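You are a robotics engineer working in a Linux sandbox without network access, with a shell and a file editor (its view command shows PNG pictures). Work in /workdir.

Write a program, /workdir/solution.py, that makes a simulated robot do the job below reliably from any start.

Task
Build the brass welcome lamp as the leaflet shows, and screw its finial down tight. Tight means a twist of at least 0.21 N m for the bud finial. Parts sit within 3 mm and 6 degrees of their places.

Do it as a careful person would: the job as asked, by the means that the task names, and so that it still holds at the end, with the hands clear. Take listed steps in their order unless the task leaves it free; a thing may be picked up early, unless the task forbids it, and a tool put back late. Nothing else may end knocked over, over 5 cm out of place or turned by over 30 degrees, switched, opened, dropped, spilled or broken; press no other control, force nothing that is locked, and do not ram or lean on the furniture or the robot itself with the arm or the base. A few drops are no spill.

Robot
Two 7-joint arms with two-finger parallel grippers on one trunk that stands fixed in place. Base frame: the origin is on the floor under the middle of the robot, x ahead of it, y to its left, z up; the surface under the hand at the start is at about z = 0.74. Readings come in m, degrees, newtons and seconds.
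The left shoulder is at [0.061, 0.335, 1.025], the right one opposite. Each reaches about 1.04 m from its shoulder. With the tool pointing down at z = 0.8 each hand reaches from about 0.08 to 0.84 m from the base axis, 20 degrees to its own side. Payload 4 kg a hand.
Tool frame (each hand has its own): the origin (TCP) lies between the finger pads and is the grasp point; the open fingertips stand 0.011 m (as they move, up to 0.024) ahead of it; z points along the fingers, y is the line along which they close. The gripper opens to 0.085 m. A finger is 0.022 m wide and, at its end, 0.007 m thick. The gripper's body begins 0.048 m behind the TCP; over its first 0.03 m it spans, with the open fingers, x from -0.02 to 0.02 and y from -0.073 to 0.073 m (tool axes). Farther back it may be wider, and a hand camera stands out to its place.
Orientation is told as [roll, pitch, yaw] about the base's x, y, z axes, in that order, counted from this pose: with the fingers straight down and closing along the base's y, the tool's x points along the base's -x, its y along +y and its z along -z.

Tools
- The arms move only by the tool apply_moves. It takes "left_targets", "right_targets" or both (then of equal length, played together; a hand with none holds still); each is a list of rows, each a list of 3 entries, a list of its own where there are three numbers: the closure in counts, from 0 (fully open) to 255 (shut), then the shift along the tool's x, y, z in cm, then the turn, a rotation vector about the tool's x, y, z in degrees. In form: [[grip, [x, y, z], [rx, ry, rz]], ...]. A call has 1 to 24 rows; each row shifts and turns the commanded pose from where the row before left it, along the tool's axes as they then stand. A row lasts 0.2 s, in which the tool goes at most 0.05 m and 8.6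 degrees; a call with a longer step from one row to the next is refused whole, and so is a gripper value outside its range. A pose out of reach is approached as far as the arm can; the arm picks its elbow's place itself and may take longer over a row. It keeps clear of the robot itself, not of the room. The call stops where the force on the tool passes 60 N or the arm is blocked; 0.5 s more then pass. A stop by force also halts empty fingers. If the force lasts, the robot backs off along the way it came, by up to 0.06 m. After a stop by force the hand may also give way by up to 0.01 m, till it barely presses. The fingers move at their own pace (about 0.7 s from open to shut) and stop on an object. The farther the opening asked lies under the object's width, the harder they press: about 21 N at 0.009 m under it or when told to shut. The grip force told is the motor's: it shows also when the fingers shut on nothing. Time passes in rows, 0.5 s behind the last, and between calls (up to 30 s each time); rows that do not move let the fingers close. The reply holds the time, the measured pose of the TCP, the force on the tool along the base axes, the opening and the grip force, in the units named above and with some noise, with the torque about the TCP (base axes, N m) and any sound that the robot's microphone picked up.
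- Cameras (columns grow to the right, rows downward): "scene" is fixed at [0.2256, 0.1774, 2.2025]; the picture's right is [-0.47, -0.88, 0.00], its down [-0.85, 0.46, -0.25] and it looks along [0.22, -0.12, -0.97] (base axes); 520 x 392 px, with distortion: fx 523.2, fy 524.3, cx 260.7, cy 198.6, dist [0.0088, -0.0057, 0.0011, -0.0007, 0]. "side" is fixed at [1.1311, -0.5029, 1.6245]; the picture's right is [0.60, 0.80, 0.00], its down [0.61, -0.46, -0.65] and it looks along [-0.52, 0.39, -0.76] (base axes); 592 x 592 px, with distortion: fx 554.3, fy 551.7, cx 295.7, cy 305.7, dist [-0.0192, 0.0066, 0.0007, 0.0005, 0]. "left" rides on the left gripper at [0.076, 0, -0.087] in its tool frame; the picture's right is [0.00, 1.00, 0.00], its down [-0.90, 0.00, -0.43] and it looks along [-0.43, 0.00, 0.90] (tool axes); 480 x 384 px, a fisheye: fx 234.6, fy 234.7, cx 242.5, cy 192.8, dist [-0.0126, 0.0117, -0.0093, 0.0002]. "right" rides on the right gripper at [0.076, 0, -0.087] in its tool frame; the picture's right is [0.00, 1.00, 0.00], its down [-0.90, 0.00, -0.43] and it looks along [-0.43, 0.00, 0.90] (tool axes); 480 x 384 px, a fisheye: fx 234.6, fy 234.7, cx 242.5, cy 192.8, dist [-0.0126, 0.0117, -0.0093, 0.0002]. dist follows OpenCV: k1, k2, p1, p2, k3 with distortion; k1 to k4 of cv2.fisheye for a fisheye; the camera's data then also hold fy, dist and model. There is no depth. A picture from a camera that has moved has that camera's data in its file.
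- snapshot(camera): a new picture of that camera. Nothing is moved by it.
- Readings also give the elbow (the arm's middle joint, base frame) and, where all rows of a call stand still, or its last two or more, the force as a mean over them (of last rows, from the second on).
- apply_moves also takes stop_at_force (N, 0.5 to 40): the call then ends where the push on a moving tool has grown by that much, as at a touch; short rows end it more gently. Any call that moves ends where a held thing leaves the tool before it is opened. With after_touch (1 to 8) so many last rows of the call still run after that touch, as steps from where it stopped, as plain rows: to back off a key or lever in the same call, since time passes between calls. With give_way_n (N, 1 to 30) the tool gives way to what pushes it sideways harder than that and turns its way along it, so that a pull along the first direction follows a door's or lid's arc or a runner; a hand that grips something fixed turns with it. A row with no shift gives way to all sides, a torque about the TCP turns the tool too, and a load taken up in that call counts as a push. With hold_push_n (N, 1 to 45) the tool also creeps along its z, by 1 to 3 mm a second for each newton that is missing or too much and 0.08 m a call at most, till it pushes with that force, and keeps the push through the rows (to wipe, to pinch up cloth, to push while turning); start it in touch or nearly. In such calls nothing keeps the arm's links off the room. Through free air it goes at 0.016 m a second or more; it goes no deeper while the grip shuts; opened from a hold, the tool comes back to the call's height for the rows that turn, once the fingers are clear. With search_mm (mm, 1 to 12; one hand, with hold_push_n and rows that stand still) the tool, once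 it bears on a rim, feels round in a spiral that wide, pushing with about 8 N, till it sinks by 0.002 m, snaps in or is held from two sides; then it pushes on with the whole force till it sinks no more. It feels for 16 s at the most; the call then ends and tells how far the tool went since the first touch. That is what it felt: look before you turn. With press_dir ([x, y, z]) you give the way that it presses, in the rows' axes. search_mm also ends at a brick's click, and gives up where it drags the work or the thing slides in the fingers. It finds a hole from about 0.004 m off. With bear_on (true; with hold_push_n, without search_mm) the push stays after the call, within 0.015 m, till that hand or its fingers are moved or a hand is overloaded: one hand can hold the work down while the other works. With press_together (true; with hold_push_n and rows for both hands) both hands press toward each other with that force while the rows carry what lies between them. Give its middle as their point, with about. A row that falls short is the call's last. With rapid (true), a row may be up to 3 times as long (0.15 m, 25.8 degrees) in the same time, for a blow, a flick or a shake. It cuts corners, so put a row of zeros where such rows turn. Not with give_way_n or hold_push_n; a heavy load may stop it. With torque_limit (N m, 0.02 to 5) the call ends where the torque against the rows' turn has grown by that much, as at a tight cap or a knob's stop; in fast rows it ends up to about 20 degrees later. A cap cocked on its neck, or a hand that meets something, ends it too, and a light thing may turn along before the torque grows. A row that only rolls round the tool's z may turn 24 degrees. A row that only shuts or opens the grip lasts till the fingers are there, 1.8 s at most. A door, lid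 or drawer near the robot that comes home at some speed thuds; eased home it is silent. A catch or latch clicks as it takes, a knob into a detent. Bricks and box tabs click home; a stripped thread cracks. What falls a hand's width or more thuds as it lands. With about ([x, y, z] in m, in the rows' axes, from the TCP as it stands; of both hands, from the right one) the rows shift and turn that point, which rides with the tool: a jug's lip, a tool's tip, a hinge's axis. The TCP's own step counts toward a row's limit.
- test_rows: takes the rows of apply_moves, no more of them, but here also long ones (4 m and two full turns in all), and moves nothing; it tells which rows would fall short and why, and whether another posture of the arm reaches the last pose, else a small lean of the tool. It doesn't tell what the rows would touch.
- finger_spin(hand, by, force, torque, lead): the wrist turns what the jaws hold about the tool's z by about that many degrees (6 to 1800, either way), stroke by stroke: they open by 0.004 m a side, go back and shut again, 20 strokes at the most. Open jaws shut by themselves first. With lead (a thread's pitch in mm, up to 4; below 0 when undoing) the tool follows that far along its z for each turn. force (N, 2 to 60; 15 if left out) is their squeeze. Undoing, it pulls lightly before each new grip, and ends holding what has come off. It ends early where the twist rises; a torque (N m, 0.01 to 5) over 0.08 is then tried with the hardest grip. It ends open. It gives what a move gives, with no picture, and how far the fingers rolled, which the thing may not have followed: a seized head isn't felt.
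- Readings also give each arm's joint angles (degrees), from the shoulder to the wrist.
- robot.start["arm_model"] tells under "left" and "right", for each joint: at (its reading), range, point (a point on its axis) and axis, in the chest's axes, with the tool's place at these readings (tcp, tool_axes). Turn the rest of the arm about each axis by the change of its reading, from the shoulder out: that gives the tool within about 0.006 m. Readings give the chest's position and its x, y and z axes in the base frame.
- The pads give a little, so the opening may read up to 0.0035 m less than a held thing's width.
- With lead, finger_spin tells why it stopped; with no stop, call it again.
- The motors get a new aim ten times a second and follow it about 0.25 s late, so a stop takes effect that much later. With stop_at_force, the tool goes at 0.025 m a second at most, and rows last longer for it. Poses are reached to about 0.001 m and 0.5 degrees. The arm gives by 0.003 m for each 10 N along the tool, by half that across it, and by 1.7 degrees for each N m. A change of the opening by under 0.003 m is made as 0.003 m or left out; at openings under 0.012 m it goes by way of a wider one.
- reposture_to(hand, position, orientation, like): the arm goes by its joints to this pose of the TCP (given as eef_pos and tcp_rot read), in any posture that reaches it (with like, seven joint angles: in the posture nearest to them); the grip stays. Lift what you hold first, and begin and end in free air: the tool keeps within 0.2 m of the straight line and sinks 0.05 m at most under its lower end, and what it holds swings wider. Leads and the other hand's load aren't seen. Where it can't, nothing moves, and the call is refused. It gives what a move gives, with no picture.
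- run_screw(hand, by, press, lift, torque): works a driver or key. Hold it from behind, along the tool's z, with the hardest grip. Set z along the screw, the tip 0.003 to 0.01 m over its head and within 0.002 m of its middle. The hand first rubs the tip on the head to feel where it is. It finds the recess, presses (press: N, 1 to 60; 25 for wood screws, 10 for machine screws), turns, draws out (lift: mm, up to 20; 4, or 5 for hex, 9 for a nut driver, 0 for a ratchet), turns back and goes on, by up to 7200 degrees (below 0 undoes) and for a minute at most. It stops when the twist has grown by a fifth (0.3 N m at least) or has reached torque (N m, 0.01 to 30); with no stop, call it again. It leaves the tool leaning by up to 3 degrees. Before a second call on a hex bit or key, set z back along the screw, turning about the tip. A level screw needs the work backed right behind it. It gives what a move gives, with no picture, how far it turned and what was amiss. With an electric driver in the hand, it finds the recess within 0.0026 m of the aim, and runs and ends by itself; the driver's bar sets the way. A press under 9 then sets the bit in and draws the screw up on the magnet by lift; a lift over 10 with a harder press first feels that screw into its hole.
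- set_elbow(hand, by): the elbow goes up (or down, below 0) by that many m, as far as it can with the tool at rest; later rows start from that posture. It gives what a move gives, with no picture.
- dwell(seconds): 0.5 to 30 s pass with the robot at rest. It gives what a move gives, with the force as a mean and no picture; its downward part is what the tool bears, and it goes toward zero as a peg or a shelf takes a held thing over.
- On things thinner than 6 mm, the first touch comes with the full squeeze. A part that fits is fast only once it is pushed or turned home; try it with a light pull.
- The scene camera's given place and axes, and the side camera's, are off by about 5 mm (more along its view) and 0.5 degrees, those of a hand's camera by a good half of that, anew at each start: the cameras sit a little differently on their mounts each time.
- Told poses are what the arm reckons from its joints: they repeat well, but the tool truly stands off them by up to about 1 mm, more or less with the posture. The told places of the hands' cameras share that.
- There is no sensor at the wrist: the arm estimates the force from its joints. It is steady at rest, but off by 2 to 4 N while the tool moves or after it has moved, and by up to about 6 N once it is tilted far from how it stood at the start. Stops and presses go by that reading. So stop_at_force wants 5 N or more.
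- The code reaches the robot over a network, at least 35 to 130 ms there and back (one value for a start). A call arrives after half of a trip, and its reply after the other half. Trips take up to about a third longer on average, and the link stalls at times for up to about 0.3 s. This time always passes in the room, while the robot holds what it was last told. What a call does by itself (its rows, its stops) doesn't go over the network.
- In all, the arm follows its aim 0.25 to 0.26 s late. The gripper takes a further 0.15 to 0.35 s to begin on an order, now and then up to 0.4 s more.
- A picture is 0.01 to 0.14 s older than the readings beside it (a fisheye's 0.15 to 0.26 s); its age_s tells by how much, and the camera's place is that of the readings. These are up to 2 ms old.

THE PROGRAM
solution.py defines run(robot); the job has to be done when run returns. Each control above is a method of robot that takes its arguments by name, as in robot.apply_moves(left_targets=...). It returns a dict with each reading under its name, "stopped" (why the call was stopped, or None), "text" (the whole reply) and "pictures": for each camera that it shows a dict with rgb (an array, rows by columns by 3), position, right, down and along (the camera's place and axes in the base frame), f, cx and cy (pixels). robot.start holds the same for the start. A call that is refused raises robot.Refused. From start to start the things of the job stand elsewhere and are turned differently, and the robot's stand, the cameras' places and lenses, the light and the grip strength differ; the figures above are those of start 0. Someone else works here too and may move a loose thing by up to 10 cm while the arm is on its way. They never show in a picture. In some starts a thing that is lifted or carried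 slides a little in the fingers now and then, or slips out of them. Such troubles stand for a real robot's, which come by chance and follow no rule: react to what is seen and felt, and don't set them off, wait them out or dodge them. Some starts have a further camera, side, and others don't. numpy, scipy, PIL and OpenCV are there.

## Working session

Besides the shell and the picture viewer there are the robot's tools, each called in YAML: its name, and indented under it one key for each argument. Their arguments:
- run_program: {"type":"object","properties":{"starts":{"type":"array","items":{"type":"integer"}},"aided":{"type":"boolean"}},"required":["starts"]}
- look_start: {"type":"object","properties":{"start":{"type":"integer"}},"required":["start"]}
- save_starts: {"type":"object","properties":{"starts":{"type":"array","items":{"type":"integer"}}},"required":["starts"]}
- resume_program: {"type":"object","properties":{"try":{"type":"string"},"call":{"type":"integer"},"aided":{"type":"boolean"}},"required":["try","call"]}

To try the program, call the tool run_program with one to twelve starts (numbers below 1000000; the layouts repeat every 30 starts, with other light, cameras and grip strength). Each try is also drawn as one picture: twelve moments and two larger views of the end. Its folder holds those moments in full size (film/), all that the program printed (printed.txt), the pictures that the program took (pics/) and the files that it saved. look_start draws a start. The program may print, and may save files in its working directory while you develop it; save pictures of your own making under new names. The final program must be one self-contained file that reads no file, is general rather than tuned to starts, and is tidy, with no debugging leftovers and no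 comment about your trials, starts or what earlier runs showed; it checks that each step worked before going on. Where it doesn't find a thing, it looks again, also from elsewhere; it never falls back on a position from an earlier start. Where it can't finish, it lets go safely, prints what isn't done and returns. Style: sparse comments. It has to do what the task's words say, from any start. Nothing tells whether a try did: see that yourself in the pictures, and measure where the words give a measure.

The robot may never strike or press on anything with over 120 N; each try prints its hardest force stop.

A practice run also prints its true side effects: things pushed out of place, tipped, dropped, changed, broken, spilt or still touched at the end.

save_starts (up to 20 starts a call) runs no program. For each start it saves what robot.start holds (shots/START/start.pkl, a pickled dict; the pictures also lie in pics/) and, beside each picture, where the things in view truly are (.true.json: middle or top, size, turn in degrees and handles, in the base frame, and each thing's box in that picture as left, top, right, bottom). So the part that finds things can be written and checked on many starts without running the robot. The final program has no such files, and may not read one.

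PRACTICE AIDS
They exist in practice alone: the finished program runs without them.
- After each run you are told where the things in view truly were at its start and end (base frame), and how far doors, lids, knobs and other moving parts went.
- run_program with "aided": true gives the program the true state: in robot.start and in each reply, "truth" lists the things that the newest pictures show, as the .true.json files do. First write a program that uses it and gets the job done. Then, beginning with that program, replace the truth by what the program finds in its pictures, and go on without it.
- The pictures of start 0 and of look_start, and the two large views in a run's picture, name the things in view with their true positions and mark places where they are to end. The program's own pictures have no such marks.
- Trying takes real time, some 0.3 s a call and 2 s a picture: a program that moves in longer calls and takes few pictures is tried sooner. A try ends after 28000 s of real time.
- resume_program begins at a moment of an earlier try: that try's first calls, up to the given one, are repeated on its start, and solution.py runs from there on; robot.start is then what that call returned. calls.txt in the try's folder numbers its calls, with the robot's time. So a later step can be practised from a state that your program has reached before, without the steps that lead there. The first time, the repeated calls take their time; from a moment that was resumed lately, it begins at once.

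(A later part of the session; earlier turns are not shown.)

```bash
cd /workdir && awk '/STEP oil cup call 1153/{p=1} p' runs/033_start43/log.txt | grep -v '^ \.' | grep -v '^SHOWS\|^STEP survey' | sed 's/\[array.*//; s/ doubt.*//' | cut -c1-150 | head -48
```

```text
STEP oil cup call 1153 cpu 63 clock 1859 MB 309
ADD oil cup [ 647.  -275.1  752.9] right [38.  52.   0.3] cost 0.54 way [0. 0. 1.]
fit 242 confirm oil cup score 0.79 at [ 647.7 -275.8  740. ] moved [ 0.7 -0.7  0.1  0.  -0.   0. ]
fit 243 confirm oil cup score 0.71 at [ 647.7 -275.9  739.9] moved [-0. -0. -0.  0. -0.  0.]
fit 244 check_hold oil cup score 0.59 at [10.9 -0.1 35.7] moved [ 0.2  0.   0.3 -0.1  0.5  0. ]
fit 245 check_hold oil cup score 0.61 at [10.8 -0.2 35.4] moved [ 0.  -0.1  0.   0.  -0.1 -0. ]
fit 246 check_hold oil cup score 0.60 at [10.8 -0.2 35.4] moved [-0. -0.  0. -0. -0. -0.]
SETBACK the right hand lost what it held 
survey [('oil cup', 650, -274, 753, 1.07, 0), ('oil cup', 753, -400, 753, 0.98, 0)] 
STEP oil cup call 1229 cpu 78 clock 1958 MB 350
ADD oil cup [ 650.1 -273.7  752.9] right [38.  52.   0.3] cost 0.54 way [0. 0. 1.]
fit 247 confirm oil cup score 0.80 at [ 650.6 -274.6  739.9] moved [ 0.5 -0.9  0.   0.  -0.   0. ]
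fit 248 confirm oil cup score 0.74 at [ 650.6 -274.6  739.8] moved [ 0.  0. -0.  0. -0. -0.]
fit 249 check_hold oil cup score 0.61 at [10.9 -0.1 35.5] moved [-0.4 -0.3  0.3 -0.1 -0.9  0.1]
fit 250 check_hold oil cup score 0.60 at [11.3 -0.1 35.3] moved [-0.  -0.3  0.  -0.  -0.3  0. ]
fit 251 check_hold oil cup score 0.61 at [11.3 -0.2 35.3] moved [-0.  -0.   0.   0.  -0.1 -0. ]
fit 252 aim large dish score 0.75 at [582.  -13.  803.5] moved [ 0.1  0.1  0.1 -0.   0.  -0.3]
fit 253 aim arm score 0.77 at [605.  -28.6 865.8] moved [-0.5  0.3 -0.2  0.5 -0.2 -0.6]
fit 254 check_hold oil cup score 0.65 at [11.2  0.6 37.2] moved [-0.1  0.8  1.9 -1.2 -1.9  0.8]
fit 255 check_hold oil cup score 0.56 at [11.5  0.3 35.7] moved [ 0.2  0.4  0.5  0.2 -1.4 -0.1]
fit 256 check_hold oil cup score 0.63 at [11.3  0.3 36. ] moved [-0.1 -0.   0.2 -0.4 -1.3  0.2]
peck -0.2 0 off line [ 0.1  0.8 -8.4]
seated -1.6917523545612312
fit 257 add oil cup score 0.77 at [657.5 -62.9 894.1] moved [ 0.4 -1.2 -0.3  0.4  0.3  0. ]
PLACED oil cup [ 0.4 -1.3 -0.3  0.4  0.3  0. ]
STEP oil cup call 1271 cpu 80 clock 2019 MB 350
SET ASIDE oil cup [ 752.7 -399.6  752.9] to [ 430.3 -165.7] right (38, 52.0, 0.1322314049586777) can_add tilt 0 0
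fit 258 confirm oil cup score 0.77 at [ 752.9 -400.5  739.9] moved [ 0.2 -0.9  0.   0.  -0.  -0. ]
fit 259 confirm oil cup score 0.76 at [ 752.9 -400.5  740.1] moved [-0.   0.   0.2  0.  -0.  -0. ]
SETBACK the right hand lost what it held 
survey [('oil cup', 722, -394, 753, 0.77, 0)] 
STEP oil cup call 1347 cpu 103 clock 2129 MB 357
SET ASIDE oil cup [ 722.2 -393.5  752.9] to [ 430.3 -166.3] right (38, 52.0, 0.1322314049586777) can_add tilt 0 0
fit 260 confirm oil cup score 0.38 at [ 722.9 -394.1  739.9] moved [ 0.7 -0.5 -0.  -0.   0.   0. ]
fit 261 confirm oil cup score 0.32 at [ 722.9 -394.   739.9] moved [-0.   0.1  0.  -0.   0.   0. ]
SETBACK the oil cup has moved 
survey [('oil cup', 722, -393, 753, 0.78, 0)] 
STEP oil cup call 1419 cpu 125 clock 2234 MB 367
SET ASIDE oil cup [ 722.  -393.5  752.9] to [ 430.3 -164.5] right (38, 52.0, 0.1322314049586777) can_add tilt 0 0
fit 262 confirm oil cup score 0.32 at [ 722.1 -392.9  739.9] moved [ 0.1  0.6  0.   0.   0.  -0. ]
fit 263 confirm oil cup score 0.27 at [ 722.3 -393.   739.9] moved [ 0.2 -0.  -0.   0.  -0.   0. ]
SETBACK the oil cup is not where it was expected 
survey [('oil cup', 722, -393, 753, 0.77, 0)] 
STEP oil cup call 1490 cpu 149 clock 2337 MB 369
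SET ASIDE oil cup [ 721.8 -393.5  753. ] to [ 430.3 -164.5] right (38, 52.0, 0.1322314049586777) can_add tilt 0 0
fit 264 confirm oil cup score 0.33 at [ 722.3 -393.4  740. ] moved [0.5 0.1 0.  0.  0.  0. ]
fit 265 confirm oil cup score 0.29 at [ 722.2 -393.5  740. ] moved [-0.1 -0.1 -0.   0.   0.   0. ]
SETBACK the oil cup is not where it was expected 
```

```bash
cd /workdir && python3 dump.py 033_start43 261 263; grep -n "^CUP" -A4 src/b_shapes.py
```

```text
163:CUP = Shape('oil cup', [Turned([(3.7, 0), (10.8, 0), (10.8, 2.5), (7.8, 5.5), (8.5, 9.8), (18, 15.4), (19.4, 26),
164-                                (17.7, 26), (16.5, 17), (8, 14), (AXIS, 14), (AXIS, 11), (3.7, 11)])],
165-            pitched(0, 63, 85, 180))
166-ARM = Shape('arm', [
167-    Slab([(-6.8, 0), (6.8, 0), (6.8, TENON_DEPTH), (12.6, TENON_DEPTH), (26.4, 21.6), (31.6, 23.4), (58, 17.9),
```

View /workdir/v/d.png

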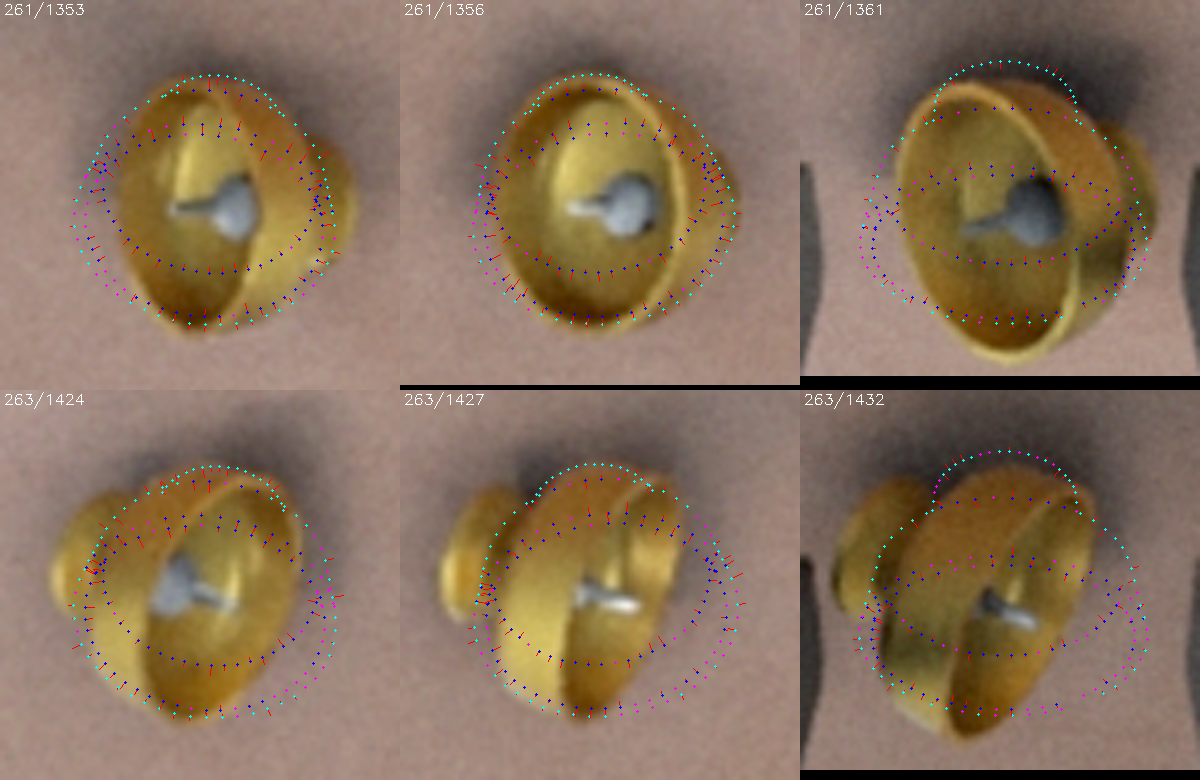

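```bash
cd /workdir && awk '/STEP large dish call 424/{p=0} /^STEP/{if(!s){p=1;s=1}} p' runs/033_start48/log.txt | grep -v '^ \.' | grep -v '^SHOWS\|^STEP survey\|^survey' | sed 's/\[array.*//; s/ doubt.*//' | cut -c1-150 | awk '/check_hold/{c++; if(c%3==0)next} 1' | head -70
```

```text
STEP bell sleeve call 60 cpu 21 clock 98 MB 279
SITE [579.1 103.6] [518.   93.6]
SET ASIDE bell sleeve [424.5  99.  761.6] to [542.4 369.1] left (29.4, 43.4, 0.1322314049586777) can_take tilt 12 0
fit 0 confirm bell sleeve score 0.29 at [428.5 101.7 744.5] moved [ 2.2 -0.5 -0.   0.   0.   0. ]
SETBACK the bell sleeve is not where it was expected 
STEP bell sleeve call 124 cpu 35 clock 172 MB 286
SITE [579.2 103.6] [518.   93.6]
SET ASIDE bell sleeve [425.9 100.9 757.6] to [542.4 369.2] left (29.4, 43.4, 0.1322314049586777) can_take tilt 0 0
fit 1 confirm bell sleeve score 0.71 at [426.8 101.4 740.2] moved [ 0.9  0.5  0.1 -0.  -0.  -0. ]
fit 2 confirm bell sleeve score 0.67 at [426.9 101.6 740.5] moved [ 0.   0.1  0.2 -0.  -0.  -0. ]
fit 3 check_hold bell sleeve score 0.85 at [11.4  0.2 46.4] moved [ 0.2  0.1 -1.5 -0.  -0.5  0. ]
fit 4 check_hold bell sleeve score 0.72 at [11.2  0.1 47.8] moved [ 0.   0.1 -0.1 -0.   0.4  0. ]
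SLID 0.12750383904705942 [ 0.5  0.  -1.5 -0.  -1.   0. ]
fit 6 check_hold bell sleeve score 0.85 at [11.5  0.2 46.3] moved [ 0.1  0.  -0.1 -0.   0.1  0. ]
fit 7 check_hold bell sleeve score 0.85 at [11.5  0.2 46.4] moved [ 0.1  0.  -0.  -0.   0.1  0. ]
fit 9 put_down bell sleeve score 0.71 at [540.5 368.4 740. ] moved [-1.9 -0.8  0.  -0.  -0.   0. ]
STEP bell sleeve call 154 cpu 37 clock 208 MB 286
SITE [579.2 103.6] [518.   93.6]
fit 10 confirm foot score 0.64 at [579. 103. 740.] moved [-0.1 -0.6  0.  -0.  -0.   0. ]
fit 11 confirm foot score 0.58 at [579.  103.1 740.1] moved [-0.   0.1  0.1  0.  -0.   0. ]
fit 12 site_foot foot score 0.66 at [524.9  96.  740.2] moved [ 0.8  0.5  0.  -0.   0.   0. ]
STEP bell sleeve call 182 cpu 37 clock 228 MB 286
SITE [524.9  96. ] [524.9  96. ]
SET ASIDE finial [738.3  68.6 755.9] to [ 609.2 -407.4] right (32, 46.0, 0.37438016528925616) can_take tilt 90 90
fit 13 confirm finial score 0.61 at [759.1  61.1 755.9] moved [-1.7  0.7 -0.  -0.  -0.   0.8]
fit 14 confirm finial score 0.33 at [759.1  61.1 755.9] moved [-0.   0.  -0.  -0.  -0.  -0.2]
SETBACK the finial has moved 
STEP bell sleeve call 255 cpu 52 clock 301 MB 299
SITE [524.3  96.3] [524.3  96.3]
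SET ASIDE finial [743.2 136.2 755.9] to [399.3 528.7] left (32, 46.0, 0.37438016528925616) can_take tilt 90 90
fit 15 confirm finial score 0.63 at [762.4 122.8 755.9] moved [-1.2 -0.6 -0.  -0.  -0.  -1.7]
fit 16 confirm finial score 0.60 at [762.6 122.9 755.9] moved [ 0.1  0.1 -0.  -0.  -0.  -0.2]
fit 17 check_hold finial score 0.80 at [17.5 -0.  21. ] moved [ 0.9  0.3 -1.4  0.1  3.3 -0.2]
fit 18 check_hold finial score 0.68 at [17.   0.  21.8] moved [ 0.3  0.3 -0.6  0.   1.6 -0.1]
SLID 0.12020901132544604 [ 0.4 -0.  -0.1  0.   1.6 -0.1]
fit 20 check_hold finial score 0.80 at [17.5  0.1 20.9] moved [ 0.   0.1 -0.1 -0.1 -0.   0.3]
fit 21 check_hold finial score 0.79 at [17.5  0.1 21. ] moved [-0.   0.1 -0.  -0.   0.   0.2]
fit 23 put_down finial score 0.58 at [442.1 512.9 754.7] moved [-2.  -3.8 -1.4  1.6  2.8 -2.8]
STEP bell sleeve call 288 cpu 54 clock 337 MB 299
SITE [524.3  96.3] [524.3  96.3]
STEP bell sleeve call 288 cpu 56 clock 339 MB 299
ADD bell sleeve [540.7 368.5 757.7] left [29.4 43.4  0.5] cost 0.66 way [0. 0. 1.]
fit 24 confirm bell sleeve score 0.72 at [540.7 367.8 740.3] moved [-0.  -0.6  0.2 -0.   0.  -0. ]
fit 25 confirm bell sleeve score 0.75 at [540.9 367.5 740.7] moved [ 0.2 -0.4  0.4  0.   0.   0. ]
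fit 26 check_hold bell sleeve score 0.73 at [23.1 -0.3 42.3] moved [ 1.6 -0.4  0.1  0.2  4.7 -0.2]
fit 27 check_hold bell sleeve score 0.78 at [21.5  0.2 42.1] moved [-0.   0.1 -0.  -0.1 -0.1  0.1]
fit 29 aim foot score 0.79 at [525.4  96.4 740.1] moved [ 1.   0.2  0.1 -0.   0.   0. ]
fit 30 aim foot score 0.72 at [524.2  95.9 740. ] moved [-0.2 -0.3  0.  -0.  -0.  -0. ]
fit 31 check_hold bell sleeve score 0.71 at [24.9  0.6 43.6] moved [ 3.5  0.4  1.5 -0.7  6.7  0.6]
fit 32 check_hold bell sleeve score 0.32 at [21.8  0.1 42.2] moved [ 0.3 -0.1  0.1  0.   0.2 -0. ]
SLID 0.38981146419521306 [ 1.7  0.1  2.7 -0.8  6.4  0.6]
peck -0.2 0 off line [-0.3 -0.7 -7.3]
seated 0.006543108091932481
fit 34 add bell sleeve score 0.69 at [524.9  95.6 768.3] moved [ 0.7 -0.3  0.3  0.3 -0.4  0. ]
PLACED bell sleeve [ 0.6 -0.4  0.3  0.3 -0.4  0. ]
STEP large dish call 331 cpu 57 clock 387 MB 299
ADD large dish [687.9 284.4 749.3] left [26.  40.   0.5] cost 0.69 way [0. 0. 1.]
fit 35 confirm large dish score 0.73 at [689.2 283.  740.6] moved [ 1.3 -1.5  0.2 -0.1 -0.  -0.4]
fit 36 confirm large dish score 0.69 at [689.2 283.2 741.1] moved [ 0.   0.2  0.5 -0.  -0.  -0.1]
fit 37 check_hold large dish score 0.71 at [14.1  0.2 27.7] moved [-0.1  0.3 -0.6  0.3  0.2  0.7]
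fit 38 check_hold large dish score 0.68 at [14.   0.2 28.1] moved [-0.2  0.4 -0.2  0.1  0.1  0.6]
fit 40 aim foot score 0.88 at [524.5  95.4 740. ] moved [ 0.3 -0.5  0.   0.  -0.  -0. ]
fit 41 aim foot score 0.69 at [524.8  96.8 740. ] moved [ 0.6  0.9  0.  -0.  -0.   0. ]
fit 42 check_hold large dish score 0.29 at [14.5  0.6 30. ] moved [ 0.6  0.4  1.9  0.9  0.5 -3.2]
fit 43 check_hold large dish score 0.19 at [14.  -0.  28.1] moved [ 0.1 -0.3  0.   0.2  0.1 -0.5]
SLID 0.10137667097645794 [ 0.4  1.   1.9  0.7  0.4 -2.6]
SETBACK the large dish is not where it was expected 
fit 45 check_hold large dish score 0.35 at [15.7  0.8 31.1] moved [ 1.2  0.2  1.1 -2.3 -1.2  0. ]
fit 46 check_hold large dish score 0.30 at [14.5  0.5 30. ] moved [-0.  -0.2 -0.  -0.1  0.2  0.2]
```

```bash
cd /workdir && awk '/^fit 46 /{p=1} /STEP large dish call 424/{p=0} p' runs/033_start48/log.txt | grep -v ' appl 1  t' | cut -c1-150 | head -16; python3 dump.py 033_start48 42 47 0:0
```

```text
fit 46 check_hold large dish score 0.30 at [14.5  0.5 30. ] moved [-0.  -0.2 -0.  -0.1  0.2  0.2] doubt [0.3, 0.51, 0.27]
fit 47 check_hold large dish score 0.31 at [14.5  0.4 30. ] moved [ 0.  -0.1  0.  -0.  -0.1  0.1] doubt [0.3, 0.52, 0.27]
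 .368 l appl 23  t548 [ 542.4  145.  1050.4] F [-1.2  0.7 -0.9] w14.1 M [-0.28, -0.13, 0.11]  row 6 (left hand): the held thing left the tool 
 .370 l appl 24  t555 [ 529.6  283.7 1054.1] F [-0.6  0.5 -0.9] w85.1 M [-0.33, -0.11, 0.11]   
 .371 l appl 24  t561 [ 484.8  510.5 1042.7] F [ 0.2 -1.2  0.2] w85.1 M [0.06, 0.04, 0.08] q [ 39  23 -21  79   6  79  98] [ 25  22   0  80  -2  79 10
 .372 l appl 2  t562 [ 478.4  529.2 1044.9] F [-0.6 -1.8  0.9] w85.1 M [0.08, -0.06, 0.12] q [ 40  23 -22  79   8  79 108] [ 26  21   0  80   0  78 11
 .375 l appl 7  t565 [ 479.7  380.1 1045.8] F [-1.8  1.1  0. ] w85.1 M [-0.29, -0.09, 0.0] q [ 26  18 -26  87   8  77  89] [ 7 16  0 87  0 77 97]  
 .378 l appl 7  t568 [ 479.9  229.6 1045.4] F [-0.7  0.1  0.3] w85.1 M [-0.16, 0.02, 0.14] q [  7  20 -29  85  10  78  67] [-14  17   0  86   0  77  7
 .381 l appl 7  t570 [ 480.7   80.  1045.1] F [ 0.3  0.5 -0.1] w85.1 M [-0.25, 0.2, 0.14] q [-13  28 -30  73  14  82  48] [-31  25   0  74   0  81  59
 .384 l appl 24  t577 [ 599.9   79.5 1045.1] F [-1.8  0.8  0.5] w85.1 M [-0.32, -0.1, 0.05]   
 .388 l appl 7  t580 [ 600.   230.  1045.6] F [-0.4 -1.5 -0.4] w85.1 M [0.12, 0.06, 0.06]   
 .391 l appl 7  t583 [ 599.8  380.3 1045.2] F [-1.5 -0.8 -0.9] w85.1 M [0.0, -0.11, 0.13] q [ -1  33  13  62  -7  86 -80] [  5  33   0  61   0  86 -85
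 .394 l appl 7  t586 [ 600.1  530.2 1044.8] F [-1.5 -1.6 -0.2] w85.1 M [0.04, -0.05, 0.1] q [ 14  38  14  52  -8  90 -65] [ 20  38   0  52   0  90 -70
 .397 l appl 14  t591 [ 379.8  480.2 1109. ] F [-1.6  0.3  1. ] w85.1 M [-0.2, -0.19, -0.01]   
 .398 l repo 0  t592 [ 380.2  480.4 1109.3] F [-2.   0.4  1.4] w85.1 M [-0.21, -0.27, -0.03]   
 .400 r appl 14  t596 [ 480.1 -530.3 1045.4] F [1.  0.1 0.1] w85.1 M [-0.14, 0.39, -0.28]   
```

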